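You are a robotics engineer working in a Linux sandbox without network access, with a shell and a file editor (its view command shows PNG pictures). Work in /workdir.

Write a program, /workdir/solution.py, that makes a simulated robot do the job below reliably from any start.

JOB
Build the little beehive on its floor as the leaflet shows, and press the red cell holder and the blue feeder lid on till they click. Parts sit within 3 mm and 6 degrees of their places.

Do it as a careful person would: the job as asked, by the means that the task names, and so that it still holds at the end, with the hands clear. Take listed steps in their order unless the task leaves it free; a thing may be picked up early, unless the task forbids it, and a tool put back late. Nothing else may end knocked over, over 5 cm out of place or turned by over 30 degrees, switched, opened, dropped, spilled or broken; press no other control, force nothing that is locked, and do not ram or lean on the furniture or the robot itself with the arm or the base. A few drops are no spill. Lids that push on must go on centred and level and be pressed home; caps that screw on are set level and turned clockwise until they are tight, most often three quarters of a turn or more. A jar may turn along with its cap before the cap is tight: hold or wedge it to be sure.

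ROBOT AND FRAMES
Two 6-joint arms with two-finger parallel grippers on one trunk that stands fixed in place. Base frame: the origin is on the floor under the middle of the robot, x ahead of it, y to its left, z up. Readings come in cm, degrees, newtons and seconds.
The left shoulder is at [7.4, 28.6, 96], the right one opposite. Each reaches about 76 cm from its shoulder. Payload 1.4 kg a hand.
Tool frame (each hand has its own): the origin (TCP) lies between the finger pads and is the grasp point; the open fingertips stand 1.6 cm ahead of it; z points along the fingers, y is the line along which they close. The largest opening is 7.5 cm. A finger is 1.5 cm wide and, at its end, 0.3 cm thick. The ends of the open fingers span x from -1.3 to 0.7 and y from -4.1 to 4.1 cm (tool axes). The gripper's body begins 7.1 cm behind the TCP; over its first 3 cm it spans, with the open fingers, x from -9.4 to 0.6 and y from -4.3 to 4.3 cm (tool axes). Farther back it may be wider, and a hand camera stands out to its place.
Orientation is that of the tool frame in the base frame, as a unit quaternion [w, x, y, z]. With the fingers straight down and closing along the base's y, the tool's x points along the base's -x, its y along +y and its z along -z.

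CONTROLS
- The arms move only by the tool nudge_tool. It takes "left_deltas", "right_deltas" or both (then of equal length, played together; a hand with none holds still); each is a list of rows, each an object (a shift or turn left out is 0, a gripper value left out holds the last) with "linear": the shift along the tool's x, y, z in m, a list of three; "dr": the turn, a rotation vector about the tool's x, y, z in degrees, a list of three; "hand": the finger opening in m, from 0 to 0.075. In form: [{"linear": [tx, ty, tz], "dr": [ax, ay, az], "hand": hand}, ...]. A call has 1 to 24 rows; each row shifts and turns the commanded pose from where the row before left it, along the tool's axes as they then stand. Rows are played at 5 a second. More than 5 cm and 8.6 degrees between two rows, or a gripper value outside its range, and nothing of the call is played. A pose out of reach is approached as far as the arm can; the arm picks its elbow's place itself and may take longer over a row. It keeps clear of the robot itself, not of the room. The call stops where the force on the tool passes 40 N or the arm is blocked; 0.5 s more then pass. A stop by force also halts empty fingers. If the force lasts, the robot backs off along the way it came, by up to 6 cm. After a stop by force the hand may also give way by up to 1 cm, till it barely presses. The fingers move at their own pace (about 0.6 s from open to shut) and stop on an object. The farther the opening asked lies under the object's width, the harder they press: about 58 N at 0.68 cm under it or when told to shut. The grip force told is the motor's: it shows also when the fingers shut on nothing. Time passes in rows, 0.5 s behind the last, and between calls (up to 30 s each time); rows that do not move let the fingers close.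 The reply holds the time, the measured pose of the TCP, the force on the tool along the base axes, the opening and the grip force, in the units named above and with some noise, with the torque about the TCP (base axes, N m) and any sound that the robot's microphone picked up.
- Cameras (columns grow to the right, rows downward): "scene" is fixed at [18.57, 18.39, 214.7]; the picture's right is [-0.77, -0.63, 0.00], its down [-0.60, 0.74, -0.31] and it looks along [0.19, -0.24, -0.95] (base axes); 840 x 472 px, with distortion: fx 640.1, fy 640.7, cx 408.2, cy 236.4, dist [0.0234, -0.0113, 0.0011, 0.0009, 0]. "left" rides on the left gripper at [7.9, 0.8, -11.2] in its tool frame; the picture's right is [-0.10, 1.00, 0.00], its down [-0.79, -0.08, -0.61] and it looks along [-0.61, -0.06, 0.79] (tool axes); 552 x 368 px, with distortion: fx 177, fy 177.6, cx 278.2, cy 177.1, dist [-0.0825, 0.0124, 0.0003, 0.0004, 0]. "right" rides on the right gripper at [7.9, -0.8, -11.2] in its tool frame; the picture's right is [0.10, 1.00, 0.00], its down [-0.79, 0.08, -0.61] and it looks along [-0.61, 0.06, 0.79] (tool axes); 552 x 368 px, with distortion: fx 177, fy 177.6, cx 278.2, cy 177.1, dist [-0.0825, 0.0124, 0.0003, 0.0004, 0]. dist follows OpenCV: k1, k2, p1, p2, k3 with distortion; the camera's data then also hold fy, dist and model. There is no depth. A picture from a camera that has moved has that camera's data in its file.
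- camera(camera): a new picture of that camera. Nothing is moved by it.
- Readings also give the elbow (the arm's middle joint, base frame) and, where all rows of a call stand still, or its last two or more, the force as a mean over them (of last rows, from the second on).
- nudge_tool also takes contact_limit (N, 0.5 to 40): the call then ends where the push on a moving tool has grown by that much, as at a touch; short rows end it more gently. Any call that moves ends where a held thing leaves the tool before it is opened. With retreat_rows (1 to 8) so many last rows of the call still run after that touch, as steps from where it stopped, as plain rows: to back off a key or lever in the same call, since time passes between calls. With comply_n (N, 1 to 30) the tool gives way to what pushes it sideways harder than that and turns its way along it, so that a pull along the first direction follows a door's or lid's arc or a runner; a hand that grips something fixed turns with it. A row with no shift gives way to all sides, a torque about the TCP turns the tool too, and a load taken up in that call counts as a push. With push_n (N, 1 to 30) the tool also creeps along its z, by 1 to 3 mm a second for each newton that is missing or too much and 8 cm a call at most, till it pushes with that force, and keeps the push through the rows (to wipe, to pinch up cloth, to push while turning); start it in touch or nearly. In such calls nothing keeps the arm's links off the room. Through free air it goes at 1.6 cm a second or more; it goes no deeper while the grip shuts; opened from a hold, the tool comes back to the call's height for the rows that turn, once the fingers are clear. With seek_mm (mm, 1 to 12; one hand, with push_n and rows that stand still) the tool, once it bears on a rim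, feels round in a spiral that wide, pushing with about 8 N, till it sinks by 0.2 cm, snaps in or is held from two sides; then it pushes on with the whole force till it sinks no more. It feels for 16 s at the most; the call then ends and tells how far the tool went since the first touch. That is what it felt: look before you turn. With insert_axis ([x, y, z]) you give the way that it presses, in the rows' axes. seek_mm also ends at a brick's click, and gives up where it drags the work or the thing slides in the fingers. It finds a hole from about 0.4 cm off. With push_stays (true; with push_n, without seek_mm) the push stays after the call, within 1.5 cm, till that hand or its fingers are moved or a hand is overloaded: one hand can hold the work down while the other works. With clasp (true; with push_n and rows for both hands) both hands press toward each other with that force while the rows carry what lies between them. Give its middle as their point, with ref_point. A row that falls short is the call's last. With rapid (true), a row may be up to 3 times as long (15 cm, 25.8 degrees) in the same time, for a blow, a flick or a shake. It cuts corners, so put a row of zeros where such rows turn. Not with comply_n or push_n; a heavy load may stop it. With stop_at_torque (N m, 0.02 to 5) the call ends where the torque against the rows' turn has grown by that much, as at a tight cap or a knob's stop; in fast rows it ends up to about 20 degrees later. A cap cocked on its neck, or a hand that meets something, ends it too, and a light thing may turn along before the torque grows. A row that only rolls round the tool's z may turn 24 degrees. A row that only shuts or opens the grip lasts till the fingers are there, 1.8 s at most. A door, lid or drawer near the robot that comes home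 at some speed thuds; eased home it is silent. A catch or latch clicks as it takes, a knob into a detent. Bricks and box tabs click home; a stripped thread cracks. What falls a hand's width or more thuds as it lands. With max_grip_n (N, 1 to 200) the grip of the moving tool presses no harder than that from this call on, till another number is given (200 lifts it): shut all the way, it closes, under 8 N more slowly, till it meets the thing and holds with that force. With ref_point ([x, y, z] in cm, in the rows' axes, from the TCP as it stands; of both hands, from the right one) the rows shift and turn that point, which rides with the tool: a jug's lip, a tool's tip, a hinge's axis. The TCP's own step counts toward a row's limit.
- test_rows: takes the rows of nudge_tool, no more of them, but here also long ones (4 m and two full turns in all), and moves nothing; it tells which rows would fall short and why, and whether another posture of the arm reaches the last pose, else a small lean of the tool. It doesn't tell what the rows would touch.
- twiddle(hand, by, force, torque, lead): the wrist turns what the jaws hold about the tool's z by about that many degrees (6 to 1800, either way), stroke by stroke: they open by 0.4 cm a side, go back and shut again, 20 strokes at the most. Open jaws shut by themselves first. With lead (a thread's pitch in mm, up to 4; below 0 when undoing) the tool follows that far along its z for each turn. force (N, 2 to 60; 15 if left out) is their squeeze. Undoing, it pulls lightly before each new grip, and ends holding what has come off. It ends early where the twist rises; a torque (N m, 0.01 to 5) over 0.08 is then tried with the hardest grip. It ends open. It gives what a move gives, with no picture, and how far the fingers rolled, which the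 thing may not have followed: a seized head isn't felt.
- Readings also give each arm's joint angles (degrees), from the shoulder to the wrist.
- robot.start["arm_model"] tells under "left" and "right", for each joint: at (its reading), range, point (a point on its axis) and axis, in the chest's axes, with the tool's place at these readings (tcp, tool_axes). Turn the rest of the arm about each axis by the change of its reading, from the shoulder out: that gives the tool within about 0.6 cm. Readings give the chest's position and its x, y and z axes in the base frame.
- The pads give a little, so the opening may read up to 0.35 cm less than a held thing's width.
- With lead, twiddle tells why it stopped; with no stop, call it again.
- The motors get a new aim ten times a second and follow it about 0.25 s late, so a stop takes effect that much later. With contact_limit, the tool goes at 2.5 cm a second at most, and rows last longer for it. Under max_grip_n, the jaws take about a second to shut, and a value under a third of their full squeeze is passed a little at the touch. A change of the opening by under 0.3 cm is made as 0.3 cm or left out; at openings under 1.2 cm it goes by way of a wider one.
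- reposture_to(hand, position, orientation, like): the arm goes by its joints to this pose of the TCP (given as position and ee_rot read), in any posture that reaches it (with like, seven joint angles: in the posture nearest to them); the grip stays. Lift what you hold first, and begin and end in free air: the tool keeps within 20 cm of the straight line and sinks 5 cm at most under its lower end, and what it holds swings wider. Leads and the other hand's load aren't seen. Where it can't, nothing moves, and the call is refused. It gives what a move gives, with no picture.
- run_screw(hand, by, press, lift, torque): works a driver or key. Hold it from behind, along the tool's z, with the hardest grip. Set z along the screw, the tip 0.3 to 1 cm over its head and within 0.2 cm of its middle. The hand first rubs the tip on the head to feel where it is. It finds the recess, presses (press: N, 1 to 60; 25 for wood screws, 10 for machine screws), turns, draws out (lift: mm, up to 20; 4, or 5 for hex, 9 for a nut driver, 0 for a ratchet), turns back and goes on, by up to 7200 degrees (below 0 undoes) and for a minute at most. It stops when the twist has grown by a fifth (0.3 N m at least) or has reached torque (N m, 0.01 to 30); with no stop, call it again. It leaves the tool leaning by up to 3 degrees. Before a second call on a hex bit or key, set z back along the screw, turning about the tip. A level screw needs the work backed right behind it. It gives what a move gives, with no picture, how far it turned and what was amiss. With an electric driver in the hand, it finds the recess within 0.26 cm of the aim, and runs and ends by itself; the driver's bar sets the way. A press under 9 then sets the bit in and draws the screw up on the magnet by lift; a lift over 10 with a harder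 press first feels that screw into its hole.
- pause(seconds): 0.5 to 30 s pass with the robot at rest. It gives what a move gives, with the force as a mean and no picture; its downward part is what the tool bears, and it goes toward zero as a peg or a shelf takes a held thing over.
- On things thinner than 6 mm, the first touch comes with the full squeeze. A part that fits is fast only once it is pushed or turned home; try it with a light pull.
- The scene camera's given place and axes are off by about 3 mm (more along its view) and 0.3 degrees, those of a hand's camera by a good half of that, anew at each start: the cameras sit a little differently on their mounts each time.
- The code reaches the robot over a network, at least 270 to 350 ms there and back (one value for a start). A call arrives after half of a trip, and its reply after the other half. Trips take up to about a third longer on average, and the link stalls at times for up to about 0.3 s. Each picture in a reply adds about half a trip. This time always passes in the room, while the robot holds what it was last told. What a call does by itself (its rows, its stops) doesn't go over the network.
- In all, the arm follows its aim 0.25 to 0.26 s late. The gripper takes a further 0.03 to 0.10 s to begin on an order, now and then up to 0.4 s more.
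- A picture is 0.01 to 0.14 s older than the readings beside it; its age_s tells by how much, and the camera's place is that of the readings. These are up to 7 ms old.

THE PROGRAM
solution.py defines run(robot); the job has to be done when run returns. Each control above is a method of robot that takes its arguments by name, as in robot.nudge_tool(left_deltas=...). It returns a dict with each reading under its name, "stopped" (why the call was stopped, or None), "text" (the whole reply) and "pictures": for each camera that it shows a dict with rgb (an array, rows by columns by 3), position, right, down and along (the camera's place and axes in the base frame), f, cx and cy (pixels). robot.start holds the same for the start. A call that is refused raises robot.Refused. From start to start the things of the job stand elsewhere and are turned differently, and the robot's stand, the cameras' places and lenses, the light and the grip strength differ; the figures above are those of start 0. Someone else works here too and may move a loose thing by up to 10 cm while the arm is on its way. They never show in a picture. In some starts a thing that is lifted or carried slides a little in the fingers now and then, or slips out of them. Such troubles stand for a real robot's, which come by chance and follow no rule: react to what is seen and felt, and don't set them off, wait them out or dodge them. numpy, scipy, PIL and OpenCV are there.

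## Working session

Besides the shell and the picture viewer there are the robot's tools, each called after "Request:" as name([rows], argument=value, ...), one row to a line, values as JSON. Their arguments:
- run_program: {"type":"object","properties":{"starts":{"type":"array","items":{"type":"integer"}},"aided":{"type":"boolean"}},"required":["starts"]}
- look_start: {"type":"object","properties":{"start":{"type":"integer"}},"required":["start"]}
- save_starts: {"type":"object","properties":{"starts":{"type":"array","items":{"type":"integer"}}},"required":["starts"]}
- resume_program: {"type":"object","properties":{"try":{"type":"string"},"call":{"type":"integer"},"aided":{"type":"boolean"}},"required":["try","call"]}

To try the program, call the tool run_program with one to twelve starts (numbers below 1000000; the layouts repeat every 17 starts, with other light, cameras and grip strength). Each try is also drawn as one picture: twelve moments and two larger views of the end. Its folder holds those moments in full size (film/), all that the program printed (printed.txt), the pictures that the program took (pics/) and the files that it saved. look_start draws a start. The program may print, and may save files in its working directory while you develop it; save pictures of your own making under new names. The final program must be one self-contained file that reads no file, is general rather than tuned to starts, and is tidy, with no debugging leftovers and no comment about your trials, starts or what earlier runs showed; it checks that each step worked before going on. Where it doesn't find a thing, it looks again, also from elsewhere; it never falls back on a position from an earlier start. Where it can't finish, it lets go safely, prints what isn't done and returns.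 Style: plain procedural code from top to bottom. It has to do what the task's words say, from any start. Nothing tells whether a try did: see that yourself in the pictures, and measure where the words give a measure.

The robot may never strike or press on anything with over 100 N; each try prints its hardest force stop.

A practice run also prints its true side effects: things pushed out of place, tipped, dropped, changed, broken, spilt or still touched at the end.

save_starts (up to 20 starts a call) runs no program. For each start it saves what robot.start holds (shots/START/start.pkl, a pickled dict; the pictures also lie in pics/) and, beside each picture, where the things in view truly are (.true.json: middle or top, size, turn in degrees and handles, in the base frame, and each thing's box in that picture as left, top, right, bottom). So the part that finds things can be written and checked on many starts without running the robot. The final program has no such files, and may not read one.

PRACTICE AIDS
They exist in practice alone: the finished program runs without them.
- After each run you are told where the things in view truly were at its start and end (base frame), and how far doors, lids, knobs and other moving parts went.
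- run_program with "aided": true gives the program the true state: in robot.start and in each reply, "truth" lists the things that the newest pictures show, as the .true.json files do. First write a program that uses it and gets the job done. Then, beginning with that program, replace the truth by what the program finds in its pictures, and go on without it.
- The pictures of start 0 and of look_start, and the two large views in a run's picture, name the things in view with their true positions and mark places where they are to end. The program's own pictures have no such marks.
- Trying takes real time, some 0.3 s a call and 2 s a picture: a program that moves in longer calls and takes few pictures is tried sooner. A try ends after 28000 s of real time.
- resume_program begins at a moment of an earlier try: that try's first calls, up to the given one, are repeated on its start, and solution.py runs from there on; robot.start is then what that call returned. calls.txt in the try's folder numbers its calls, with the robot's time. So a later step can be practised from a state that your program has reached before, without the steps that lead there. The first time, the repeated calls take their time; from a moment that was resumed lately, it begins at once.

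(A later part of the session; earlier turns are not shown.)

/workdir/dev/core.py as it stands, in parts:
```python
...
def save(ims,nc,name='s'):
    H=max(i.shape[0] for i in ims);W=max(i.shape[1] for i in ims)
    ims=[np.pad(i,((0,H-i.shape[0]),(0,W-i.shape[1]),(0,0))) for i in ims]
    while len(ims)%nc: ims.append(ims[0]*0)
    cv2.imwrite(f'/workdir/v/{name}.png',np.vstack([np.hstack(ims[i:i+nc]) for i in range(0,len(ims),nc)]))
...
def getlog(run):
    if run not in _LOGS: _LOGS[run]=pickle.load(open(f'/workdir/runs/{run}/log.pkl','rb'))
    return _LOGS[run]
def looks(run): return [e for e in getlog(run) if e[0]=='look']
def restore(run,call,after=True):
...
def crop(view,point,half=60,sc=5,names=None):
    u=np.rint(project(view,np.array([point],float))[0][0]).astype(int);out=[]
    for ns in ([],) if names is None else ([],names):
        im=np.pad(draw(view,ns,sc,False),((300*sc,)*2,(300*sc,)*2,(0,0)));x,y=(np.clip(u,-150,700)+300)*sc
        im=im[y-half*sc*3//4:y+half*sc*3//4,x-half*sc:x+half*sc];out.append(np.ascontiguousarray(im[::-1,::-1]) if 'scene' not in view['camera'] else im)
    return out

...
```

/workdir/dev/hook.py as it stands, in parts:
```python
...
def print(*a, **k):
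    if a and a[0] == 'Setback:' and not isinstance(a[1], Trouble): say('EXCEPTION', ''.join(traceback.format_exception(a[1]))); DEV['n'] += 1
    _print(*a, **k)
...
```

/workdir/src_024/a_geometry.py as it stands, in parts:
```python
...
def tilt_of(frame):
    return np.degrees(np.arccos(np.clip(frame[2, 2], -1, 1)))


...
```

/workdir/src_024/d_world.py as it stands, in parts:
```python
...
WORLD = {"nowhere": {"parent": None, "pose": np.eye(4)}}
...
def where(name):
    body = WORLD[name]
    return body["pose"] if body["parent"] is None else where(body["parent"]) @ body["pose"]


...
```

```bash
cd /workdir && cat src/f_parts.py src/d_world.py; cat tr.sh; cat dev/hook.py
```

```text
# -------------------------------------------------------------------------------------------------------------- parts
# The hive's x runs along its long side, and its entrance faces -y.

TABLE = 74.0
FRAMES = ["frame 1", "frame 2", "frame 3", "frame 4"]
SMALL = ["grille", "block", "holder", "dish", "cup", "lid"]
ORDER = ["grille", "block", "box", *FRAMES, "dummy", "crown", "holder", "dish", "cup", "lid", "roof"]

SHAPES = {
    "floor": make_shape(
        mirrored((7.7, 8.9, 5.3, 6.5, 0, 0.4), "xy") + mirrored((4.2, 8.9, -6.5, 6.5, 0.4, 0.8), "x")
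        + mirrored((-4.2, 4.2, 2.7, 6.5, 0.4, 0.8), "y") + mirrored((4.95, 8.9, -6.5, 6.5, 0.8, 1.4), "x")
        + mirrored((-4.95, 4.95, 3.45, 6.5, 0.8, 1.4), "y") + mirrored((7.5, 8.9, -6.5, 6.5, 1.4, 3.0), "x")
        + mirrored((3.55, 7.5, -6.5, -5.5, 1.4, 3.0), "x") + mirrored((6.75, 7.35, 4.75, 5.35, 1.4, 3.9), "xy")
        + mirrored((2.6, 3.4, -5.25, -5.0, 1.4, 1.7), "x") + mirrored((2.6, 3.4, -6.9, -6.65, 1.4, 1.7), "x")
        + [(-7.5, 7.5, 5.5, 6.5, 1.4, 3.0), (-5.5, 5.5, -9.5, -6.5, 1.0, 1.4)]),
    "grille": make_shape([(-4.8, 4.8, -3.3, 3.3, 0, 0.4), (-2, 2, -0.55, 0.55, 0.4, 1.6)]),
    "block": make_shape([(-3.4, 3.4, -0.6, 0.6, 0.7, 1.55)] + mirrored((1.07, 3.4, -0.6, 0.6, 0, 0.7), "x")),
    "box": make_shape(
        mirrored((7.5, 8.9, -6.5, 6.5, 0, 9), "x") + mirrored((-7.5, 7.5, 5.5, 6.5, 0, 8), "y")
        + mirrored((-7.5, 7.5, 6.1, 6.5, 8, 9), "y") + mirrored((0.9, 2.1, 5.5, 6.1, 8, 9), "xy")
        + mirrored((3.9, 5.1, 5.5, 6.1, 8, 9), "xy") + mirrored((6.9, 7.5, 5.5, 6.1, 8, 9), "xy"),
        [(x, 0, 0, 0.25, 9, 9.75) for x in (-8.2, 8.2)]),
    **dict.fromkeys(FRAMES, make_shape(
        [(-0.8, 0.8, -6, 6, 6.7, 7.6), (-0.6, 0.6, -4.4, 4.4, 0, 0.65), (-0.3, 0.3, -4.4, 4.4, 0.65, 6.7)]
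        + mirrored((-0.6, 0.6, 4.4, 5, 0, 6.7), "y"))),
    "dummy": make_shape([(-0.8, 0.8, -6, 6, 6.7, 7.6), (-0.5, 0.5, -5, 5, 0, 6.7)]),
    "crown": make_shape([(-8.9, 8.9, -6.5, 6.5, 0, 0.8), (0.6, 1.9, -3.1, 3.1, 0.8, 2.4)],
                        holes=[(-4.2, 0, 1.14, 0.8), (4.8, 0, 0.94, 0.8), (-8.2, 0, 0.35, 0.8), (8.2, 0, 0.35, 0.8)]),
    "holder": make_shape(tubes=[(0, 0, 0, 0.78, 0, 0.68), (0, 0, 0, 1.36, 0.68, 1.95)]),
    "dish": make_shape(tubes=[(0, 0, 0, 1.0, 0, 0.6), (0, 0, 0, 3.0, 0.6, 0.9), (0, 0, 2.67, 3.0, 0.9, 3.0),
                              (0, 0, 0, 0.65, 0.9, 2.3)]),
    "cup": make_shape(tubes=[(0, 0, 0, 1.22, 0, 1.87)]),
    "lid": make_shape(tubes=[(0, 0, 0, 2.6, 0, 0.4), (0, 0, 0, 2.97, 0.38, 0.67), (0, 0, 0, 0.85, 0.67, 1.8)]),
    "roof": make_shape([(-9.83, 9.83, -7.4, 7.4, 0.05, 6.0), (-10.02, 10.02, -7.58, 7.58, 6.0, 6.15),
                        (-4.38, 4.38, -0.99, 0.99, 6.15, 7.75)]),
    "stand": make_shape(
        [(-8.5, 8.5, -6.3, 6.3, 0, 0.6)] + mirrored((-8.5, 8.5, 5.4, 6.3, 0.6, 7.9), "y")
        + mirrored((1.1, 2.3, 5.4, 6.3, 7.9, 8.2), "xy") + mirrored((4.5, 5.7, 5.4, 6.3, 7.9, 8.2), "xy")
        + mirrored((7.9, 8.5, 5.4, 6.3, 7.9, 8.2), "xy")),
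    "leaflet": make_shape([(-21, 21, 0, 14, 0, 0.1)], spacing=0.8),
    "sheet": make_shape([(-21, 21, 0, 29.7, 0, 0.2)], spacing=0.8)}
IN_STAND = {name: shifted(x, 0, 1.2) for name, x in zip(FRAMES + ["dummy"], (-6.8, -3.4, 3.4, 6.8, 0))}
COMES_WITH = {"stand": IN_STAND, "leaflet": {"sheet": shifted(z=0.8) @ turned(x=59)}}


def finger_outline(opening):
    """Points along the edges at which a hand's camera sees its own fingers against the room."""
    knots = np.array([(-4.4, 0.09, -3.4), (-1.58, -0.05, 0.02), (-0.35, -0.03, 1.49), (0.65, 0.03, 1.6),
                      (0.65, 0.24, 1.6), (0.6, 0.75, -1.08), (0.72, 2.0, -4.39)]) + (0, opening / 2, 0)
    lines = [np.linspace(knots[i], knots[i + 1], 15) * (1, side, 1) for i in (0, 1, 2, 4, 5) for side in (-1, 1)]
    return {"points": np.vstack([(line[1:] + line[:-1]) / 2 for line in lines]), "tubes": [],
            "along": unit(np.vstack([np.diff(line, axis=0) for line in lines]))}


OUTLINES = {**SHAPES, **dict.fromkeys(HANDS, finger_outline(7.5))}


def make_rim(height, key=0.0, play=(0.09, 0.09), roomy=True, depth=0.12):
    """An edge that a part can catch on, at a height above its seat. key: the height, in the part, of what has to fit.
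    play: how far off it may be in x and y. roomy: whether there is room for a run-up above the edge. depth: how far
    under the edge the part is safely in."""
    return {"height": height, "key": key * UP, "play": np.array(play), "roomy": roomy, "depth": depth}


def grasp_at(x, y, z, heading, pitch):
    """The tool's pose with its fingertips down to this place."""
    return tool_pose((x, y, z + 0.5 * abs(np.sin(np.radians(pitch)))), heading, pitch) @ shifted(-0.15, 0, -1.6)


def make_part(fold, weight, holds, carrier=None, seat=(0, 0, 0), rims=(make_rim(0),), lift=0.0, clicks=False):
    """fold: in how many turns the part looks the same. weight: in newtons. holds: where the fingertips take it, as
    (x, y, z, heading, width). lift: from how high it has to come straight down."""
    grasps = [(grasp_at(*hold, pitch), width, ((pitch - 10) / 20 if clicks else pitch / 55) ** 2 + 3 * (width > 6.5))
              for *hold, width in holds for pitch in np.arange(-30, 61, 7.5)]
    return {"turns": np.array([turned(z=360 * i / fold) for i in range(fold)]), "round": fold > 2, "weight": weight,
            **{column: np.array(values) for column, values in zip(("grasps", "widths", "costs"), zip(*grasps))},
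            "carrier": carrier, "seat": shifted(*seat), "rims": rims, "lift": max(lift, rims[0]["height"]),
            "clicks": clicks}


PARTS = {
    "floor": make_part(1, 2.0, [(x, -0.4, 1.75, heading, 1.4) for x in (-8.2, 8.2) for heading in (-90, 90)]
                       + [(0, 6, 1.75, heading, 1.0) for heading in (0, 180)]),
    "grille": make_part(2, 0.3, [(0, 0, 0.65, 0, 1.1)], "floor", (0, 0, 0.85), [make_rim(0.55)], 3.1),
    "block": make_part(2, 0.1, [(0, 0, 0.4, 0, 1.2), (0, 0, 0.4, 90, 6.8)], "floor", (0, -5.95, 1.4),
                       [make_rim(1.6, play=(0.09, 0.13)), make_rim(0.4, play=(0.3, 0.09), roomy=False)]),
    "box": make_part(2, 2.6, [(side * 8.2, 0, 6.8, 90, 1.4) for side in (-1, 1)]
                     + [(0, side * 6, 6.3, 0, 1.0) for side in (-1, 1)], "floor", (0, 0, 3), [make_rim(0.9)]),
    **{name: make_part(2, 0.5, [(0, 0, 6.65, 90, 1.6)], "box", (x, 0, 1.3),
                       [make_rim(6.7, play=(0.35, 0.22), roomy=False, depth=0.45), make_rim(1.0, key=6.7)], 8.3)
       for name, x in zip(FRAMES + ["dummy"], (-6, -3, 0, 3, 6))},
    "crown": make_part(1, 1.2, [(1.25, 0, 1.05, heading, 1.3) for heading in (-90, 90)], "box", (0, 0, 9.05),
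                       [make_rim(0.75)]),
    "holder": make_part(24, 0.1, [(0, 0, 1.05, 0, 2.8)], "crown", (4.8, 0, 0.14), [make_rim(0.66)], 2.4, clicks=True),
    "dish": make_part(24, 0.3, [(0, 0, 1.3, 0, 6.0)], "crown", (-4.2, 0, 0.2), [make_rim(0.6)], 2.2),
    "cup": make_part(24, 0.1, [(0, 0, 0.7, 0, 2.5)], "dish", (0, 0, 0.85), [make_rim(1.45)], 2.1),
    "lid": make_part(24, 0.2, [(0, 0, 0.9, 0, 1.7)], "dish", (0, 0, 2.6), [make_rim(0.4)], clicks=True),
    "roof": make_part(2, 3.0, [(x, 0, 6.45, 0, 2.0) for x in (0.5, 2)], "box", (0, 0, 8.55), [make_rim(1.45)], 5.3)}
RESTS = {name: [shifted(z=TABLE)] for name in SHAPES}       # how a thing can lie on the table; upright first


def allow_tipping(name, turns, holds, pitches):
    """Adds the rests after these turns, the first of them on the side, and grasps that stand the part up from there.
    The holds are given in the axes of the table, from the part's origin as it lies on its side."""
    part = PARTS[name]
    RESTS[name] += [shifted(z=TABLE - carried(turn, SHAPES[name]["points"])[:, 2].min()) @ turn for turn in turns]
    for (*hold, width), pitch in itertools.product(holds, pitches):
        part.update(grasps=np.vstack([part["grasps"], [inverse(turns[0]) @ grasp_at(*hold, pitch)]]),
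                    widths=np.r_[part["widths"], width], costs=np.r_[part["costs"], 7.0])


for thin in IN_STAND:
    allow_tipping(thin, [turned(y=88)], [(7.15, side * 5.75, -0.35, side * 90, 0.9) for side in (-1, 1)], (0, -25))
for small, spin, heights, depth, size in (("block", 90, (0.7, 1.0), 0.15, 6.8), ("holder", 0, (1.2,), 0.6, 2.8),
                                          ("dish", 0, (1.6,), 0.8, 6.0), ("cup", 0, (0.98,), 0.55, 2.5)):
    allow_tipping(small, [turned(y=90) @ turned(z=spin), turned(y=180)][:1 if small == "cup" else 2],
                  [(height, 0, -depth, heading, size) for height in heights for heading in (0, 180)], (-40, 0, 50))
BUILT = []


def size_of(name):
    return length(SHAPES[name]["high"] - SHAPES[name]["low"])


def is_round(name):
    return name in PARTS and PARTS[name]["round"]


def seat_in_hive(name):
    part = PARTS[name]
    return part["seat"] if part["carrier"] is None else seat_in_hive(part["carrier"]) @ part["seat"]


def seat_of(name):
    return where(PARTS[name]["carrier"]) @ PARTS[name]["seat"]


# -------------------------------------------------------------------------------------------------------------- world
# WORLD holds what the program believes: each body's pose, relative to its parent where it has one. A held part is a
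# child of its hand, a part that is built in is a child of the part that carries it, and a thing that has yet to be
# found is a child of "nowhere".

WORLD = {"nowhere": {"parent": None, "pose": np.eye(4)}}
ARMS = {hand: {"error": np.zeros(9)} for hand in HANDS}
RANDOM = np.random.default_rng(0)


class Trouble(Exception):
    """A step has not worked."""


def where(name):
    body = WORLD[name]
    return body["pose"] if body["parent"] is None else where(body["parent"]) @ body["pose"]


def put(name, frame, parent=None):
    WORLD[name] = {"parent": parent, "pose": frame if parent is None else inverse(where(parent)) @ frame}


def forget(name):
    put(name, where(name), "nowhere")


def lineage(name):
    return [] if name is None else [name] + lineage(WORLD[name]["parent"])


def things():
    return [name for name in WORLD if name in SHAPES and "nowhere" not in lineage(name)]


def loose_things():
    return [name for name in things() if WORLD[name]["parent"] is None and name != "floor"]


def true_tool(hand, joints):
    """Where the tool truly is at these readings. An arm's error is six joint angles and a shift."""
    error = ARMS[hand]["error"]
    return shifted(*error[6:]) @ tool_at(hand, joints + error[:6])


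def joints_to_read(hand, tool):
    error = ARMS[hand]["error"]
    return joints_for(hand, shifted(*-error[6:]) @ tool) - error[:6]


def corners(x, y, z):
    return np.array(list(itertools.product(x, y, z)), float)


def make_hull(points):
    hull = ConvexHull(points)
    return {"corners": points[hull.vertices], "planes": np.unique(np.round(hull.equations, 4), axis=0),
            "faces": points[hull.simplices]}


# The hand in the tool's axes; a finger as it stands on the side of +y with the grip shut.
FINGER_NECK = corners((-2.6, 0.65), (0, 0.58), (-1.2,))
FINGER_HULLS = [make_hull(np.vstack([corners((-0.35, 0.65), (0, 0.2), (1.6,)), FINGER_NECK])),
                make_hull(np.vstack([FINGER_NECK, corners((-6.0, 0.65), (0, 2.3), (-5.4,)),
                                     corners((-7.5, 0.65), (0, 2.3), (-7.2,))]))]
PALM_HULLS = [make_hull(corners((-9.4, 0.65), (-4.3, 4.3), (-10.1, -6.4))),
              make_hull(corners((-7.4, -1.4), (-3.0, 3.0), (-19.0, -10.1)))]
CAMERA_HULLS = [make_hull(corners((6.8, 10.2), (-2.2, 2.2), (-13.6, -10.0))),
                make_hull(corners((-1.4, 8.0), (-1.2, 1.2), (-14.5, -12.0)))]
LINK_HULLS = {1: make_hull(corners((-4.5, 4.5), (-5.0, 5.0), (-4.0, 31.0))),
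              2: make_hull(corners((-9.5, -2.0), (-4.0, 4.0), (-4.0, 28.0))),
              3: make_hull(corners((-8.5, 3.5), (-3.5, 3.5), (-3.0, 10.5)))}


def robot_hulls(hand, with_camera=True):
    """The arm's convex pieces, each with its pose."""
    tool, half = where(hand), ARMS[hand]["opening"] / 2
    frames = joint_frames(hand, ARMS[hand]["joints"])
    pieces = [(hull, frames[index]) for index, hull in LINK_HULLS.items()]
    pieces += [(hull, tool) for hull in PALM_HULLS + (CAMERA_HULLS if with_camera else [])]
    return pieces + [(hull, tool @ np.diag([1, side, 1, 1]) @ shifted(y=half))
                     for hull in FINGER_HULLS for side in (-1, 1)]


def hull_hides(hull, eye, points, grown):
    normals, offsets = hull["planes"][:, :3], hull["planes"][:, 3] - grown
    rates = (points - eye) @ normals.T
    shares = -(normals @ eye + offsets) / np.where(np.abs(rates) < 1e-9, 1e-9, rates)
    return np.where(rates < 0, shares, 0).max(axis=1) < np.minimum(np.where(rates >= 0, shares, 1).min(axis=1), 1)


def robot_hides(camera, points):
    eye = where(camera)[:3, 3]
    hidden = np.zeros(len(points), bool)
    for hand in HANDS:
        own = hand in lineage(camera)
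        for hull, frame in robot_hulls(hand, with_camera=not own):
            hidden |= hull_hides(hull, into(frame, eye), into(frame, points), 0.15 if own else 0.4)
    return hidden


def things_hide(camera, points, names):
    eye = where(camera)[:3, 3]
    hidden = np.zeros(len(points), bool)
    for name in names:
        frame = where(name)
        hidden |= first_hit(SHAPES[name], into(frame, eye), into(frame, points), -0.02) < 1
    return hidden
#!/bin/bash
# tr.sh run from to [width]
awk -F'[][ ]' -v a=$2 -v b=$3 '$2>=a && $2<=b' /workdir/runs/$1/trace.txt | grep -v "\] plan " | sed -E 's/ +/ /g; s/\[ /[/g' | cut -c1-${4:-190}


# ---- development hooks
import pickle, time, copy, traceback
np.set_printoptions(precision=2, suppress=True, linewidth=200)
LOG = []; DEV = {'truth': {}, 'call': 0, 'pics': [], 't': 0, 'cpu': time.process_time(), 'max': 4, 'n': 0}
_TN={'hive floor':'floor','floor grille':'grille','entrance block':'block','brood box':'box','dummy board':'dummy','crown board':'crown','feeder dish':'dish','feeder cup':'cup','hive roof':'roof','queen cell holder':'holder','feeder lid':'lid','frame stand':'stand'}
_txt = open('trace.txt', 'w')
def say(*a):
    print(f"[{DEV['call']} {DEV['t']:.0f}s]", *a, file=_txt, flush=True)
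_STD = ('t:', 'left_', 'right_', 'chest ', 'left joints', 'right joints')
class Spy:
    def __init__(s, r): s.r = r; s.start = r.start; s.Refused = r.Refused
    def __getattr__(s, k):
        def f(**kw):
            DEV['call'] += 1
            try: r = getattr(s.r, k)(**kw)
            except s.Refused as e: say('REFUSED', k, e); raise
            if r.get('truth'): DEV['truth'] = r['truth']
            if k == 'camera':
                c = kw['camera']; DEV['pics'].append((DEV['call'], c, {a: b for a, b in r['pictures'][c].items() if a != 'rgb'}))
            elif k == 'test_rows':
                if 'short' in r['text'] and any('short' in a for a in r): say('TEST', r['text'][:400])
            else:
                DEV['t'] = r.get('t', DEV['t']); DEV['reply'] = r
                LOG.append(('call', DEV['call'], k, {a: b for a, b in r.items() if a not in ('text', 'pictures', 'truth')}, {h: ARMS[h]['command'] for h in HANDS}))
                if r['stopped']: say('STOPPED', k, r['stopped'])
                for l in r['text'].split('\n'):
                    if l.strip() and not l.startswith(_STD) and 'stops so far' not in l: say('TEXT', l[:300])
            return r
        return f
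def _state(): return copy.deepcopy((WORLD, ARMS, TABLE_TINT, BUILT))
def _wrap(name, after):
    f = globals()[name]
    def g(*a, **k):
        r = f(*a, **k); after(r, *a, **k); return r
    globals()[name] = g
_fit_views = fit_views
def fit_views(views, spreads, bold=1):
    s0 = _state(); t = time.process_time(); fit = _fit_views(views, spreads, bold); t = time.process_time() - t
    LOG.append(('look', DEV['call'], DEV['pics'][-len(views):], s0, _state(), spreads, fit, DEV['truth'], bold))
    out = f'look{"" if bold == 1 else " BOLD" + str(bold)} {t:.1f}s all {overall(fit):.2f}'
    for h in HANDS:
        d = step_between(s0[0][h]['pose'], where(h))
        if np.abs(d).max() > 1e-6: out += f' {h[0]}:{length(d[:3]):.2f},{length(d[3:]):.1f}'
    for n in spreads:
        d = step_between(s0[0][n]['pose'], WORLD[n]['pose']); c = colour_seen(views, n)
        out += f' | {n} n{fit[n][0]} s{fit[n][1]:.2f} c{c[1]:.2f} e{evidence(views, fit, n):.2f} d{length(d[:3]):.2f},{length(d[3:]):.1f}'
        if n in PARTS and PARTS[n]['carrier'] in things() and n not in BUILT:
            e = step_between(nearest_turn(n, seat_of(n)) @ shifted(*PARTS[n]['rims'][-1]['key']), where(n) @ shifted(*PARTS[n]['rims'][-1]['key']))
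            if length(e[:2]) < 3: out += f' MISS {e}'
    say(out); return fit
_creep = creep
def creep(robot, hand, change, free=True, run_up=False):
    b = copy.deepcopy(ARMS[hand]); r = _creep(robot, hand, change, free, run_up); c = ARMS[hand]
    LOG.append(('creep', DEV['call'], hand, change, b, copy.deepcopy(c), free, run_up))
    J = jacobian(hand, b['joints'])[:3]
    say('   creep', hand[0], 'RU' * run_up, 'ask', J @ change, 'got', J @ (c['joints'] - b['joints']), 'dq', change, 'err', c['joints'] - b['joints'] - change); return r
_wrap('find', lambda r, v, n, *a: say('find', n, len(v), f'{r:.2f}', WORLD[n]['parent'], where(n)[:3, 3], f'{yaw_of(where(n)):.0f} tilt {tilt_of(where(n)):.0f}'))
_wrap('plan_grasp', lambda r, n, g, *a, **k: say('plan', n, r and (r['hand'], f"{r['cost']:.1f} pitch {180 - tilt_of(r['grasp']):.0f} open {r['opening']} {r['slant']}")))
_wrap('find_swing', lambda r, v, n: say('swing', n, r))
_wrap('take_aim', lambda r, v, h: say('aim', h, f'{r:.2f}'))
_wrap('choose_site', lambda r: say('site', r[0][:3, 3], yaw_of(r[0]), r[1]))
_wrap('travel', lambda r, ro, h, g, *a, **k: say('travel', h, np.round(g), 'err', ARMS[h]['joints'] - g))
_wrap('set_grip', lambda r, ro, h, o, *a, **k: say('grip', h, o, ARMS[h]['opening'], DEV['reply'][h + '_grasp_force']))
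_wrap('bear_down', lambda r, ro, h, f: say('bear', f, r[h + '_contact_force'], where(h)[:3, 3]))
_wrap('poise', lambda r, ro, n, rim, o: say(f'poised {n} miss {miss_at_rim(n, rim, o):.3f} h {height_over(n, rim):.2f}'))
_wrap('survey', lambda r, *a, **k: LOG.append(('ground', DEV['call'], copy.deepcopy(GROUND), _state())))
_wrap('stay_put', lambda r, ro, h, re: say('RESYNC', h))
def _done(tag):
    def f(r, ro, n=None, *a, **k):
        say(f'=== {tag} {n} {r}')
        if tag == 'build_in': pickle.dump(LOG, open('log.pkl', 'wb'))
    return f
for _n in ('pick', 'pass_rim', 'press_home', 'set_down', 'build_in'): _wrap(_n, _done(_n))
class _Abort(BaseException): pass
_print = print
def print(*a, **k):
    if a and a[0] == 'Setback:' and not isinstance(a[1], Trouble): say('EXCEPTION', ''.join(traceback.format_exception(a[1]))); DEV['n'] += 1
    _print(*a, **k)
def _trouble(self, *a):
    Exception.__init__(self, *a); say('TROUBLE', *a); DEV['n'] += 1
Trouble.__init__ = _trouble
_back_off = back_off
def back_off(robot):
    if DEV['n'] > DEV['max']: raise _Abort()
    pickle.dump(LOG, open('log.pkl', 'wb'))
    _back_off(robot)
_run = run
def run(robot):
    try: _run(Spy(robot))
    except _Abort: print('aborted')
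    except Exception: say(traceback.format_exc()); print(traceback.format_exc()[-600:])
    pickle.dump(LOG, open('log.pkl', 'wb')); print('built', len(BUILT), 'cpu', round(time.process_time() - DEV['cpu']))
```

```bash
cd /workdir && grep "TROUBLE\|thud\|STOPPED\|=== \|swing\|snap" runs/025_start33/trace.txt | cut -c1-200 | head -90
```

```text
[52 116s] === pick grille None
[64 144s] === set_down grille None
[78 174s] === pick dish None
[91 206s] === set_down dish None
[100 225s] === pick block None
[115 263s] === set_down block None
[125 288s] === pick holder None
[137 318s] === set_down holder None
[147 341s] === pick floor None
[159 369s] === set_down floor None
[168 388s] === pick grille None
[222 490s] === pass_rim grille None
[228 500s] === build_in grille None
[241 530s] === pick block None
[264 569s] === pass_rim block None
[276 587s] === pass_rim block None
[282 597s] === build_in block None
[294 624s] === pick box None
[315 663s] === pass_rim box None
[322 676s] === build_in box None
[337 707s] === pick frame 1 None
[353 733s] === pass_rim frame 1 None
[369 762s] === pass_rim frame 1 None
[376 775s] === build_in frame 1 None
[388 800s] === pick frame 2 None
[400 820s] === pass_rim frame 2 None
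[411 839s] === pass_rim frame 2 None
[418 852s] === build_in frame 2 None
[430 877s] === pick frame 3 None
[446 906s] === pass_rim frame 3 None
[459 930s] === pass_rim frame 3 None
[466 943s] === build_in frame 3 None
[478 969s] === pick frame 4 None
[494 996s] === pass_rim frame 4 None
[505 1015s] === pass_rim frame 4 None
[512 1029s] === build_in frame 4 None
[524 1055s] === pick dummy None
[541 1087s] swing dummy 0
[541 1087s] === pass_rim dummy None
[576 1151s] === pass_rim dummy None
[583 1164s] === build_in dummy None
[596 1194s] === pick crown None
[616 1229s] === pass_rim crown None
[622 1240s] === build_in crown None
[633 1265s] === pick holder None
[642 1289s] swing holder -40
[642 1289s] TROUBLE the holder has swung in the fingers
[652 1309s] swing holder 0
[666 1344s] === pass_rim holder None
[678 1365s] === press_home right None
[684 1377s] TROUBLE the holder doesn't sit right
[705 1422s] === pick holder None
[716 1448s] TROUBLE the crown isn't where it was expected
[729 1475s] swing holder 0
[736 1497s] swing holder 0
[743 1517s] swing holder 0
[750 1536s] swing holder 0
[750 1536s] TROUBLE the crown can't be found
[759 1558s] swing holder 0
[766 1580s] swing holder 0
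[773 1600s] swing holder 0
[780 1617s] swing holder 0
[780 1617s] TROUBLE the crown can't be found
[789 1636s] swing holder 0
[796 1657s] swing holder 0
[803 1676s] swing holder 0
[810 1694s] swing holder 0
[810 1694s] TROUBLE the crown can't be found
[819 1715s] swing holder 0
[826 1736s] swing holder 0
[833 1754s] swing holder 0
[840 1772s] swing holder 0
[840 1772s] TROUBLE the crown can't be found
[849 1793s] swing holder 0
[856 1813s] swing holder 0
[863 1833s] swing holder 0
[870 1852s] swing holder 0
[870 1852s] TROUBLE the crown can't be found
[882 1894s] TROUBLE the right hand is blocked
[890 1912s] TROUBLE the holder isn't where it was expected
```

```bash
cd /workdir && ./tr.sh 025_start33 115 145 230
```

```text
[115 263s] look 0.3s all 0.83 r:0.10,0.1 | block n83 s1.00 c0.92 e0.96 d0.07,0.1
[115 263s] === set_down block None
[118 277s] travel right [18. 45. 79. 57. -14. -95.] err [0.02 -0.48 -0.54 0.76 0.67 0.33]
[119 277s] look 0.4s all 0.81 r:0.20,1.0 | holder n96 s0.96 c0.97 e0.93 d0.01,0.0
[120 281s] creep r ask [0.05 0.37 -2.94] got [0. 0.34 -2.91] dq [0. 3.96 0. -2.67 -1.11 0. ] err [-0.01 -0.03 -0.01 0.14 0.01 0.09]
[121 281s] look 0.2s all 0.79 r:0.03,0.1 | holder n100 s0.97 c0.95 e0.94 d0.01,0.0
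[122 284s] creep r ask [0.07 0.02 -2.22] got [-0.02 0.01 -2.26] dq [0. 1.3 3.05 -5.38 0. 0. ] err [0.02 0.05 -0.01 0.19 -0.01 0. ]
[123 286s] grip right 0 2.59 57.7
[124 288s] creep r ask [0.15 0.05 3.47] got [0.29 0.05 3.69] dq [0. -4.69 0. 3.34 0. 0. ] err [-0.05 -0.28 -0.04 -0.04 0.02 -0. ]
[125 288s] look 0.3s all 0.79 r:0.06,0.1 | holder n63 s0.95 c0.87 e0.91 d0.32,1.3
[125 288s] === pick holder None
[128 301s] travel right [-10. 53. 65. 49. -3. -12.] err [0.13 -0.7 0.6 0.17 -0.49 -0.84]
[129 301s] look 0.4s all 0.84 r:0.15,0.3 | holder n62 s0.97 c0.94 e0.92 d0.04,0.7
[130 305s] creep r ask [0.25 -0.39 -2.09] got [0.08 -0.37 -2.36] dq [-0.4 2.63 0. -2.3 0. 0. ] err [-0.05 0.34 -0.01 0.2 -0.12 -0.1 ]
[131 307s] creep r ask [0.21 -0.04 -1.82] got [0.46 -0.05 -1.45] dq [0. 2.28 0. -2.08 0. 0. ] err [0.05 -0.47 0.02 -0.3 0.02 -0. ]
[132 309s] creep r ask [-0.27 0.05 -0.69] got [-0.01 0.01 -0.02] dq [0. 0.84 0. 0. 0. 0. ] err [0.01 -0.68 -0.26 0.26 -0. -0. ]
[133 312s] creep r ask [-0.23 0.04 -1.2 ] got [0.06 0. 0. ] dq [0. 1.48 0. -0.57 0. 0. ] err [-0.02 -1.45 -0.06 0.49 -0.09 -0. ]
[134 313s] grip right 4.79 4.79 0.0
[135 316s] creep r ask [0.01 -0. 1. ] got [-0.12 -0. 0.8 ] dq [0. -1.24 0. 0.9 0. 0. ] err [-0.02 0.24 0.01 0.11 0.01 -0. ]
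[136 318s] creep r ask [0.33 -0.06 3.67] got [0.32 -0.05 3.4 ] dq [0. -2.41 -4.16 6.45 0. 0. ] err [0.04 0.38 -0.07 -0.16 0.09 0. ]
[137 318s] look 0.3s all 0.80 r:0.17,0.3 | holder n96 s0.30 c0.98 e0.35 d0.89,0.0
[137 318s] look BOLD2.5 0.3s all 0.81 r:0.19,0.3 | holder n67 s0.45 c0.97 e0.49 d1.48,0.0
[137 318s] look BOLD5 0.3s all 0.81 r:0.18,0.3 | holder n73 s0.48 c0.83 e0.52 d1.86,0.0
[137 318s] === set_down holder None
[139 327s] travel right [13. 67. 42. 71. -15. 91.] err [-0.22 -1.47 0.89 -0.5 0.8 -0.6 ]
[140 327s] look 0.5s all 0.86 r:0.29,0.3 | floor n937 s0.88 c0.60 e0.88 d0.01,0.1
[141 331s] creep r ask [-0.25 0.67 -3.06] got [-0.23 0.53 -3.09] dq [0.51 3.71 0. -2.07 -0.98 0.61] err [-0.14 0.04 -0.04 0.05 0.05 -0.21]
[142 331s] look 0.3s all 0.89 r:0.08,0.1 | floor n932 s0.89 c0.60 e0.89 d0.02,0.0
[143 334s] creep r ask [0.07 0.02 -2.13] got [0.07 0.07 -1.82] dq [0. 0. 4.89 -5.77 0. 0.46] err [0.06 -0.1 -0.53 0.64 0.01 0.03]
[144 336s] creep r ask [-0.04 -0.01 -0.31] got [-0.12 -0.03 -0.38] dq [0. 0. 0.73 -0.81 0. 0. ] err [-0. -0.03 0.22 -0.03 -0. 0.01]
[145 338s] grip right 0 1.36 57.5
```

```bash
cd /workdir && ./tr.sh 025_start33 622 720 210; cat dev/core.py | head -80
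```

```text
[622 1240s] look 1.1s all 0.84 l:0.07,0.2 r:0.03,0.0 | floor n131 s0.73 c0.68 e0.88 d0.04,0.2 | box n222 s0.92 c0.92 e0.90 d0.01,0.1 | crown n778 s0.90 c0.50 e0.89 d0.04,0.4 MISS [0.06 0.07 0.08 0.1 -0.44 -0.22
[622 1240s] === build_in crown None
[624 1249s] travel right [-10. 56. 60. 57. 2. 17.] err [-0.06 -1.56 1.5 -0.06 -0.44 -0.58]
[625 1249s] look 0.2s all 0.83 r:0.52,0.6 | holder n22 s0.91 c0.97 e0.83 d0.42,0.0
[626 1253s] creep r ask [0.65 -0.49 -2.57] got [0.92 -0.64 -1.84] dq [0. 3.15 0. -3.57 1.37 0.46] err [-0.08 -1.11 0.33 -0.42 0.12 0.04]
[627 1255s] creep r ask [-0.27 0.08 -0.81] got [-0.23 0.01 -0.6 ] dq [0. 1.01 0. 0. 0. 0.38] err [-0.05 -0.27 0.01 0.05 0.02 -0.18]
[628 1255s] look 0.2s all 0.73 r:0.09,0.1 | holder n9 s0.67 c0.00 e0.70 d0.03,0.0
[629 1258s] creep r ask [0.01 -0. -2.34] got [-0.11 0.04 -2.64] dq [0. 2.9 0. -2.05 0. 0. ] err [0.02 0.24 0.26 -0.21 -0.01 0. ]
[630 1260s] creep r ask [0.14 -0.03 0.29] got [-0.02 -0.05 0.25] dq [0. 0. -0.71 0.6 0. 0. ] err [-0.07 -0.02 0.16 0.18 -0.01 -0. ]
[631 1262s] grip right 0 2.62 57.5
[632 1265s] creep r ask [0.13 -0.02 3.47] got [-0.41 0.05 2.82] dq [0. -4.27 0. 3.09 0. 0. ] err [-0.02 0.46 0.73 -0.05 0.01 -0. ]
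[633 1265s] look 0.2s all 0.79 r:0.06,0.1 | holder n20 s0.90 c0.84 e0.82 d0.06,0.5
[633 1265s] === pick holder None
[635 1272s] travel left [15. -32. 110. 78. 0. 0.] err [0.47 0. -0.89 -0.19 -0.07 0.69]
[638 1283s] travel right [39. 39. 63. 77. 6. 67.] err [0. 0.04 -0.85 0.9 -0.15 -0.27]
[640 1289s] travel left [-6. 7. 106. 53. 67. 77.] err [0.39 0.12 -0.3 0.96 -0.81 0.47]
[642 1289s] look 1.4s all 0.89 l:0.25,0.5 r:0.18,0.5 | holder n87 s0.61 c0.97 e0.62 d0.09,0.7 MISS [-0.03 -0.14 4.83 -0.46 0.65 -0. ] | floor n119 s0.98 c0.00 e0.93 d0.18,0.1 | crown n685 s0.92 c0.50 e0.92 d0.0
[642 1289s] swing holder -40
[642 1289s] TROUBLE the holder has swung in the fingers
[643 1294s] bear 0 [-1.4, -0.5, -0.1] [37.43 13.98 99.7 ]
[644 1295s] bear 0 [-0.2, -1.5, -0.4] [37.84 -0.86 93.88]
[646 1301s] travel left [15. -32. 110. 78. 0. 0.] err [-0.08 0.15 -0.92 -0.45 0.18 0.51]
[649 1309s] travel right [-15. -32. 110. 78. 0. 0.] err [1.17 -0.57 -0.75 1.1 0.73 1.19]
[652 1309s] aim left 0.88
[652 1309s] aim right 0.87
[652 1309s] swing holder 0
[652 1309s] look 1.6s all 0.89 l:0.15,0.1 r:0.28,0.3 | holder n45 s1.00 c0.78 e0.93 d0.01,0.5
[656 1329s] travel right [60. 35. 84. 63. 35. -91.] err [-0.24 0.12 -0.57 0.83 -0.93 0.67]
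[658 1334s] travel left [-1. 48. 68. 78. 71. 24.] err [0.19 -0.46 -0.31 0.76 -1.06 0.41]
[660 1334s] look 1.4s all 0.90 l:0.32,1.0 r:0.68,0.4 | holder n50 s0.90 c0.96 e0.86 d0.24,0.5 MISS [-0.36 0.4 4.07 0.71 -0.02 -0. ] | floor n105 s0.71 c0.77 e0.92 d0.10,0.0 | crown n555 s0.96 c0.52 e0.95 d0.01,
[661 1340s] creep r ask [0.47 0.35 -2.74] got [0.54 0.41 -2.91] dq [0. 4.39 0. -3.01 1.16 2.46] err [-0.15 0.66 -0.86 0.64 -0.38 0.13]
[663 1340s] look 1.0s all 0.89 l:0.05,0.1 r:0.07,0.3 | holder n41 s0.83 c0.97 e0.80 d0.04,0.1 MISS [0.1 0.05 1.12 0.2 0.74 0. ] | floor n109 s0.70 c0.76 e0.91 d0.01,0.0 | crown n463 s0.95 c0.53 e0.95 d0.02,0.0
[664 1344s] creep r ask [-0.08 -0.14 -0.96] got [0.1 -0.22 -0.57] dq [0. 1.4 0. 0. 0. 0. ] err [-0.11 -0.22 -0.25 0.35 0.6 0.01]
[666 1344s] look 1.1s all 0.87 l:0.02,0.1 r:0.12,0.2 | holder n41 s0.90 c0.97 e0.85 d0.13,0.4 MISS [-0.05 -0.1 0.43 0.19 1.7 0. ] | floor n104 s0.66 c0.80 e0.89 d0.02,0.0 | crown n440 s0.92 c0.53 e0.92 d0.03,0.
[666 1344s] === pass_rim holder None
[667 1348s] creep r ask [-0.08 0.05 -0.71] got [0.01 0.13 -0.03] dq [0. 0.86 0. -0.97 -0.45 2.55] err [0.04 -0.29 -0.95 1.24 0.35 -0.15]
[668 1350s] creep r ask [-0.04 -0.05 -1.23] got [0.03 0.01 -0.04] dq [0. 1.76 0. -0.85 0. 1.6 ] err [0.25 -0.8 -0.89 1.53 1.09 0.19]
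[669 1352s] bear 8 [-1.0, -0.9, 6.6] [37.54 -0.52 88.75]
[670 1354s] bear 11 [-1.2, -3.5, 8.3] [37.47 -0.49 88.69]
[671 1355s] bear 14 [-0.9, -1.8, 11.1] [37.47 -0.51 88.62]
[672 1356s] bear 17 [-0.6, -0.3, 14.2] [37.46 -0.51 88.46]
[673 1358s] bear 20 [-1.5, -0.9, 17.3] [37.44 -0.5 88.27]
[674 1359s] bear 23 [-1.6, -3.7, 20.5] [37.46 -0.51 88.19]
[675 1361s] bear 26 [-3.1, -2.8, 24.0] [37.46 -0.48 88.13]
[676 1362s] bear 29 [-1.9, -2.9, 27.6] [37.38 -0.48 88.04]
[677 1364s] bear 32 [-2.1, -3.1, 28.5] [37.34 -0.6 87.57]
[678 1365s] bear 35 [-1.2, -1.4, 33.2] [37.28 -0.66 87.43]
[678 1365s] === press_home right None
[679 1370s] bear 0 [-1.2, -1.6, 2.0] [37.64 -0.56 88.67]
[680 1372s] grip right 4.82 4.79 0.0
[681 1374s] creep r ask [-0. -0. 0.98] got [-0.03 -0.06 0.84] dq [0. -1.4 0. 0.57 0. 0. ] err [0.02 0.46 -0.33 0.52 0.11 -0. ]
[682 1377s] creep r ask [0.15 0.26 3.62] got [0.28 0.55 3.68] dq [0. -1.89 -5.3 7.28 0. 0. ] err [0.04 0.7 -1.39 0.73 -0.02 0. ]
[684 1377s] look 1.1s all 0.90 l:0.04,0.1 r:0.08,0.3 | floor n101 s0.66 c0.75 e0.90 d0.04,0.1 | crown n541 s0.94 c0.53 e0.93 d0.03,0.0 | holder n128 s0.91 c0.86 e0.89 d0.09,0.7 MISS [-0.03 -0.06 0.19 -0.58 2.01
[684 1377s] TROUBLE the holder doesn't sit right
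[685 1381s] bear 0 [0.4, 0.6, -0.6] [44.36 14.97 94.92]
[686 1382s] bear 0 [-0.3, -0.4, -1.8] [37.72 -0.54 93.28]
[688 1387s] travel left [15. -32. 110. 78. 0. 0.] err [-0. 0.38 -1.16 0.57 0.2 0.7 ]
[691 1396s] travel right [-15. -32. 110. 78. 0. 0.] err [1.17 -1.27 -0.44 -0.68 1.23 0.59]
[694 1396s] aim left 0.90
[694 1396s] aim right 0.85
[694 1396s] look 1.6s all 0.89 l:0.23,0.2 r:0.15,0.2
[696 1406s] travel right [41. 36. 68. 68. -8. -43.] err [-0.15 -0.42 -0.76 0.34 0.67 0.18]
[697 1406s] look 0.5s all 0.88 r:0.44,0.6 | floor n0 s0.00 c0.00 e0.92 d0.10,0.0 | crown n258 s0.92 c0.52 e0.92 d0.01,0.0 | holder n97 s0.96 c0.91 e0.93 d0.10,0.9 MISS [-0.05 -0.02 0.1 -0.89 2.83 0. ]
[698 1410s] creep r ask [-0.37 0.5 -2.72] got [-0.23 0.68 -2.35] dq [0.81 1.67 3.47 -3.6 0. 0. ] err [0.1 -0.71 0.32 -0.78 0.1 0. ]
[699 1412s] creep r ask [-0.18 -0.17 -0.38] got [-0.11 -0.18 -0.3 ] dq [0. 0.52 0. 0.49 0. 0. ] err [-0.08 -0.06 -0.09 -0.01 -0.01 -0. ]
[700 1412s] look 0.4s all 0.86 r:0.11,0.1 | floor n0 s0.00 c0.00 e0.92 d0.00,0.0 | crown n245 s0.92 c0.54 e0.92 d0.00,0.0 | holder n100 s0.96 c0.93 e0.93 d0.02,0.1 MISS [-0.05 -0.02 0.08 -0.86 2.77 -0. ]
[701 1415s] creep r ask [0.09 -0.05 -2.26] got [0.13 -0.04 -2.03] dq [-0.31 0. 5.13 -5.52 -0.47 0. ] err [0.03 -0.05 -0.42 0.36 0.16 0.01]
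[702 1417s] grip right 0 2.55 57.7
[703 1419s] creep r ask [0.02 0.02 1. ] got [-0.04 -0.11 0.67] dq [0. 0. -2.29 2.56 0. 0. ] err [-0.07 0.04 0.68 -0.5 0.03 -0.01]
[704 1422s] creep r ask [0.22 0.2 3.21] got [0.2 0.14 2.78] dq [0. -0.8 -6.04 6.24 0. 0. ] err [-0.04 0.45 0.25 -0.26 -0.02 0. ]
[705 1422s] look 0.3s all 0.62 r:0.08,0.4 | holder n66 s0.97 c0.86 e0.93 d0.21,1.5 MISS [-0.05 -0.11 3.35 -1.28 1.3 -0. ]
[705 1422s] === pick holder None
[707 1429s] travel right [41. 34. 69. 64. -1. -5.] err [0.46 -0.19 -0.61 0.61 -0.5 -0.43]
[710 1437s] travel left [-6. -13. 133. 38. 66. 110.] err [0.22 0.81 -0.62 0.28 -0.76 0.44]
[712 1437s] look 1.4s all 0.56 l:1.44,1.7 r:0.28,0.4 | holder n101 s0.81 c0.65 e0.80 d0.22,4.1 MISS [-0.27 0.18 5.24 1.42 -3.8 0. ] | floor n118 s0.37 c0.50 e0.43 d0.10,0.6 | crown n580 s0.43 c0.27 e0.44 d0.10,
[712 1437s] look BOLD2.5 1.4s all 0.55 l:1.33,1.4 r:0.63,1.1 | holder n103 s0.81 c0.60 e0.79 d0.12,5.5 MISS [0.16 0.11 5.29 3.36 -4.32 0. ] | floor n122 s0.46 c0.54 e0.48 d0.14,0.2 | crown n590 s0.47 c0.28 e0.4
[712 1437s] look BOLD5 1.5s all 0.55 l:1.41,1.8 r:0.52,0.9 | holder n99 s0.79 c0.58 e0.78 d0.11,5.9 MISS [0.21 0.09 5.23 4.2 -4.79 -0. ] | floor n122 s0.39 c0.50 e0.45 d0.05,0.0 | crown n585 s0.46 c0.28 e0.47 d
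[713 1445s] creep r ask [0.06 0.09 -1.93] got [0.2 0.01 -1.96] dq [0.99 5.56 -4.62 3.82 2.57 0.48] err [-0.16 -0.03 0.12 -0.24 0.16 0.11]
[714 1448s] creep r ask [-0.1 0.1 -1.93] got [-0.23 -0.02 -2.01] dq [0. 0. 4.37 -4.35 -0.47 0. ] err [0.06 -0.02 0.24 0.17 0.15 0.01]
[716 1448s] look 1.0s all 0.55 l:0.05,0.1 r:0.16,0.5 | holder n102 s0.86 c0.65 e0.84 d0.03,1.0 MISS [-0.43 0.06 1.24 0.43 -0.73 -0. ] | floor n136 s0.49 c0.46 e0.38 d0.07,0.2 | crown n523 s0.32 c0.37 e0.33 d0.0
[716 1448s] look BOLD2.5 1.0s all 0.57 l:0.13,0.3 r:0.31,0.9 | holder n96 s0.82 c0.66 e0.81 d0.11,1.7 MISS [-0.42 0.12 1.2 0.87 -1.45 -0. ] | floor n136 s0.47 c0.46 e0.38 d0.12,0.4 | crown n524 s0.33 c0.38 e0.3
[716 1448s] look BOLD5 1.1s all 0.55 l:0.13,0.2 r:0.24,0.5 | holder n98 s0.88 c0.63 e0.86 d0.13,2.6 MISS [-0.39 -0.08 1.13 1.92 -1.71 0. ] | floor n140 s0.46 c0.46 e0.37 d0.12,0.2 | crown n523 s0.32 c0.38 e0.33
[716 1448s] TROUBLE the crown isn't where it was expected
[717 1453s] bear 0 [-1.2, 0.3, -0.6] [33.45 15.87 97.35]
[718 1455s] bear 0 [0.9, 0.5, -0.9] [37.79 -1.29 90.47]
[719 1457s] creep r ask [0.02 0.02 1. ] got [0.1 0.11 1.11] dq [0. 0. -2.27 2.39 0. 0. ] err [0.01 0.03 -0.33 0.06 -0. 0. ]
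[720 1459s] creep r ask [0. 0. 2.38] got [0.08 0.06 2.51] dq [0. 0. -5.4 5.58 0. 0. ] err [-0.01 0.06 -0.4 0.17 0. -0. ]
import sys,glob,pickle,json,time
sys.path.insert(0,'/workdir/dev')
for f in sorted(glob.glob('/workdir/src/*.py')): exec(compile(open(f).read(),f,'exec'))
np.set_printoptions(precision=2,suppress=True,linewidth=170)
TN={'hive floor':'floor','floor grille':'grille','entrance block':'block','brood box':'box','dummy board':'dummy','crown board':'crown','feeder dish':'dish','feeder cup':'cup','hive roof':'roof','queen cell holder':'holder','feeder lid':'lid','frame stand':'stand'}
def truth(th):
    out={};k=0
    for t in th:
        n=TN.get(t['name'])
        if t['name']=='comb frame': k+=1;n=f'frame {k}'
        if n is None: continue
        out[n]=shifted(*t['centre'][:2],t['foot_top_z'][0])@turned(z=t['yaw'])@shifted(y=1.5*(n=='floor'))
    return out
def draw(view,names,sc=2,flip=True):
    im=cv2.resize(view['image'].astype(np.uint8)[...,::-1],None,fx=sc,fy=sc,interpolation=cv2.INTER_CUBIC)
    for n,(p,a) in visible_edges(view,names).items():
        for u in project(view,carried(where(n),p))[0]:
            cv2.circle(im,tuple(np.rint(((u+.5)*sc-.5)*8).astype(int).tolist()),5,(255,0,255),-1,cv2.LINE_AA,3)
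    return np.ascontiguousarray(im[::-1,::-1]) if flip and 'scene' not in view['camera'] else im
def save(ims,nc,name='s'):
    H=max(i.shape[0] for i in ims);W=max(i.shape[1] for i in ims)
    ims=[np.pad(i,((0,H-i.shape[0]),(0,W-i.shape[1]),(0,0))) for i in ims]
    while len(ims)%nc: ims.append(ims[0]*0)
    cv2.imwrite(f'/workdir/v/{name}.png',np.vstack([np.hstack(ims[i:i+nc]) for i in range(0,len(ims),nc)]))
def setarm(r,st):
    for h in HANDS:
        ARMS[h].update(joints=read_joints(r,h),opening=r[h+'_opening']);put(h,tool_at(h,ARMS[h]['joints']))
        WORLD[h+' camera']={'parent':h,'pose':inverse(tool_at(h,read_joints(st,h)))@camera_pose(st['pictures'][h])}
    put('scene camera',camera_pose(st['pictures']['scene']))
def plot(series,title='',W=300,H=220):
    im=np.full((H,W,3),255,np.uint8);lo=min(np.min(s) for s in series);hi=max(np.max(s) for s in series)+1e-6;n=max(len(s) for s in series)
    for s,c in zip(series,[(0,0,0),(0,0,255),(255,0,0),(0,160,0),(200,0,200),(0,140,255)]):
        P=np.c_[10+np.arange(len(s))*(W-20)/max(1,n-1),H-10-(np.array(s)-lo)/(hi-lo)*(H-35)].astype(np.int32)
        cv2.polylines(im,[P],False,c,1,cv2.LINE_AA)
        for p in P: cv2.circle(im,tuple(p.tolist()),1,c,-1)
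    cv2.putText(im,f'{title} {lo:.2f}..{hi:.2f}',(5,15),0,.45,(0,0,0),1);cv2.rectangle(im,(0,0),(W-1,H-1),(128,128,128));return im
def load(s):
    WORLD.clear();put('nowhere',np.eye(4));st=pickle.load(open(f'/workdir/shots/{s}/start.pkl','rb'));setarm(st,st)
    return st,truth(json.load(open(f'/workdir/shots/{s}/pics/000_scene.true.json'))['things'])
import copy
_LOGS={}
def getlog(run):
    if run not in _LOGS: _LOGS[run]=pickle.load(open(f'/workdir/runs/{run}/log.pkl','rb'))
    return _LOGS[run]
def looks(run): return [e for e in getlog(run) if e[0]=='look']
def restore(run,call,after=True):
    e=next(e for e in looks(run) if e[1]>=call);W,A=copy.deepcopy(e[4 if after else 3])[:2]
    WORLD.clear();WORLD.update(W)
    if len(e[3])>2: TABLE_TINT.update(e[4][2]);BUILT[:]=e[4][3]
    for g in getlog(run):
        if g[0]=='ground' and g[1]<=e[1]+3:
            GROUND.update(g[2])
    if 'outline' in GROUND and 'seen' in GROUND:
        now=dict(WORLD);g=next(g for g in getlog(run) if g[0]=='ground');WORLD.update(g[3][0]);GROUND['ours']=known_cells(others_than('leaflet'));WORLD.update(now)
    for h in HANDS: ARMS[h].clear();ARMS[h].update(A[h])
    V=[]
    for c,cam,meta in e[2]:
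        f=picfile(run,c);assert cam in f;V.append(make_view(cam,{**meta,'rgb':cv2.imread(f)[...,::-1]}))
    return V,e
def crop(view,point,half=60,sc=5,names=None):
    u=np.rint(project(view,np.array([point],float))[0][0]).astype(int);out=[]
    for ns in ([],) if names is None else ([],names):
        im=np.pad(draw(view,ns,sc,False),((300*sc,)*2,(300*sc,)*2,(0,0)));x,y=(np.clip(u,-150,700)+300)*sc
        im=im[y-half*sc*3//4:y+half*sc*3//4,x-half*sc:x+half*sc];out.append(np.ascontiguousarray(im[::-1,::-1]) if 'scene' not in view['camera'] else im)
    return out

_PF={}
def picfile(run,c):
    if run not in _PF:
        calls=[p[0] for e in looks(run) for p in e[2]]+[e[1] for e in getlog(run) if e[0]=='pic']
        allc=[int(l.split()[0]) for l in open(f'/workdir/runs/{run}/calls.txt') if l.split()[-1]=='camera' or 'camera' in l]
        fs=sorted((f for f in glob.glob(f'/workdir/runs/{run}/pics/*.png') if '/000_' not in f),key=lambda f:int(f.split('/')[-1].split('_')[0]))
        _PF[run]=dict(zip(allc[::-1],fs[::-1]))
    return _PF[run][c]
```

```bash
cd /workdir/dev && export OMP_NUM_THREADS=1 OPENBLAS_NUM_THREADS=1 && cat > t1.py <<'E'
from core import *
run='025_start33';ims=[]
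for c in (129,137,625,628,633):
    V,e=restore(run,c)
    if c==137:
        e=[x for x in looks(run) if x[1]==137][-1];WORLD.update(copy.deepcopy(e[4][0]))
    ims+=crop(V[0],where('holder')[:3,3]+(0,0,1),40,4,['holder'])
    print(c,where('holder')[:3,3],tilt_of(where('holder')),[ (t['centre'],t.get('tilt')) for t in e[7].get('things',[]) if 'holder' in t['name']] if isinstance(e[7],dict) else [(t['centre'],t.get('tilt')) for t in e[7] if 'holder' in t['name']])
save(ims,4)
for e in getlog(run):
    if e[0]=='call' and 130<=e[1]<=136: print(e[1],e[3]['right_position'],e[3]['right_contact_force'],e[3]['right_opening'])
E
python t1.py
```

```text
129 [ 53.81 -37.6   78.69] 0.5655473020991065 [([53.7, -38.2, 79.9], 1)]
137 [ 52.51 -37.65  74.  ] 1.0173887179578492e-05 [([53.3, -38.3, 75.2], 47)]
625 [ 53.16 -37.75  74.  ] 1.4787793334710982e-06 [([53.3, -38.3, 75.2], 47)]
628 [ 53.18 -37.74  74.  ] 1.4787793334710982e-06 [([53.3, -38.3, 75.2], 47)]
633 [ 52.64 -37.76  76.77] 0.8182135865083532 [([52.7, -38.3, 78.0], 48)]
130 [53.55, -38.81, 79.06] [-2.0, 0.3, -0.7] 2.59
131 [53.99, -38.86, 77.61] [-0.6, 1.1, 0.1] 2.59
132 [53.98, -38.85, 77.59] [-5.6, 2.1, 0.1] 2.59
133 [54.03, -38.85, 77.6] [-1.3, 0.0, 2.2] 2.59
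134 [54.02, -38.86, 77.6] [-1.3, 0.7, 2.2] 4.79
135 [53.89, -38.86, 78.39] [3.8, -1.4, -0.2] 4.79
136 [54.06, -38.88, 81.82] [1.4, -0.1, -1.2] 4.79
```

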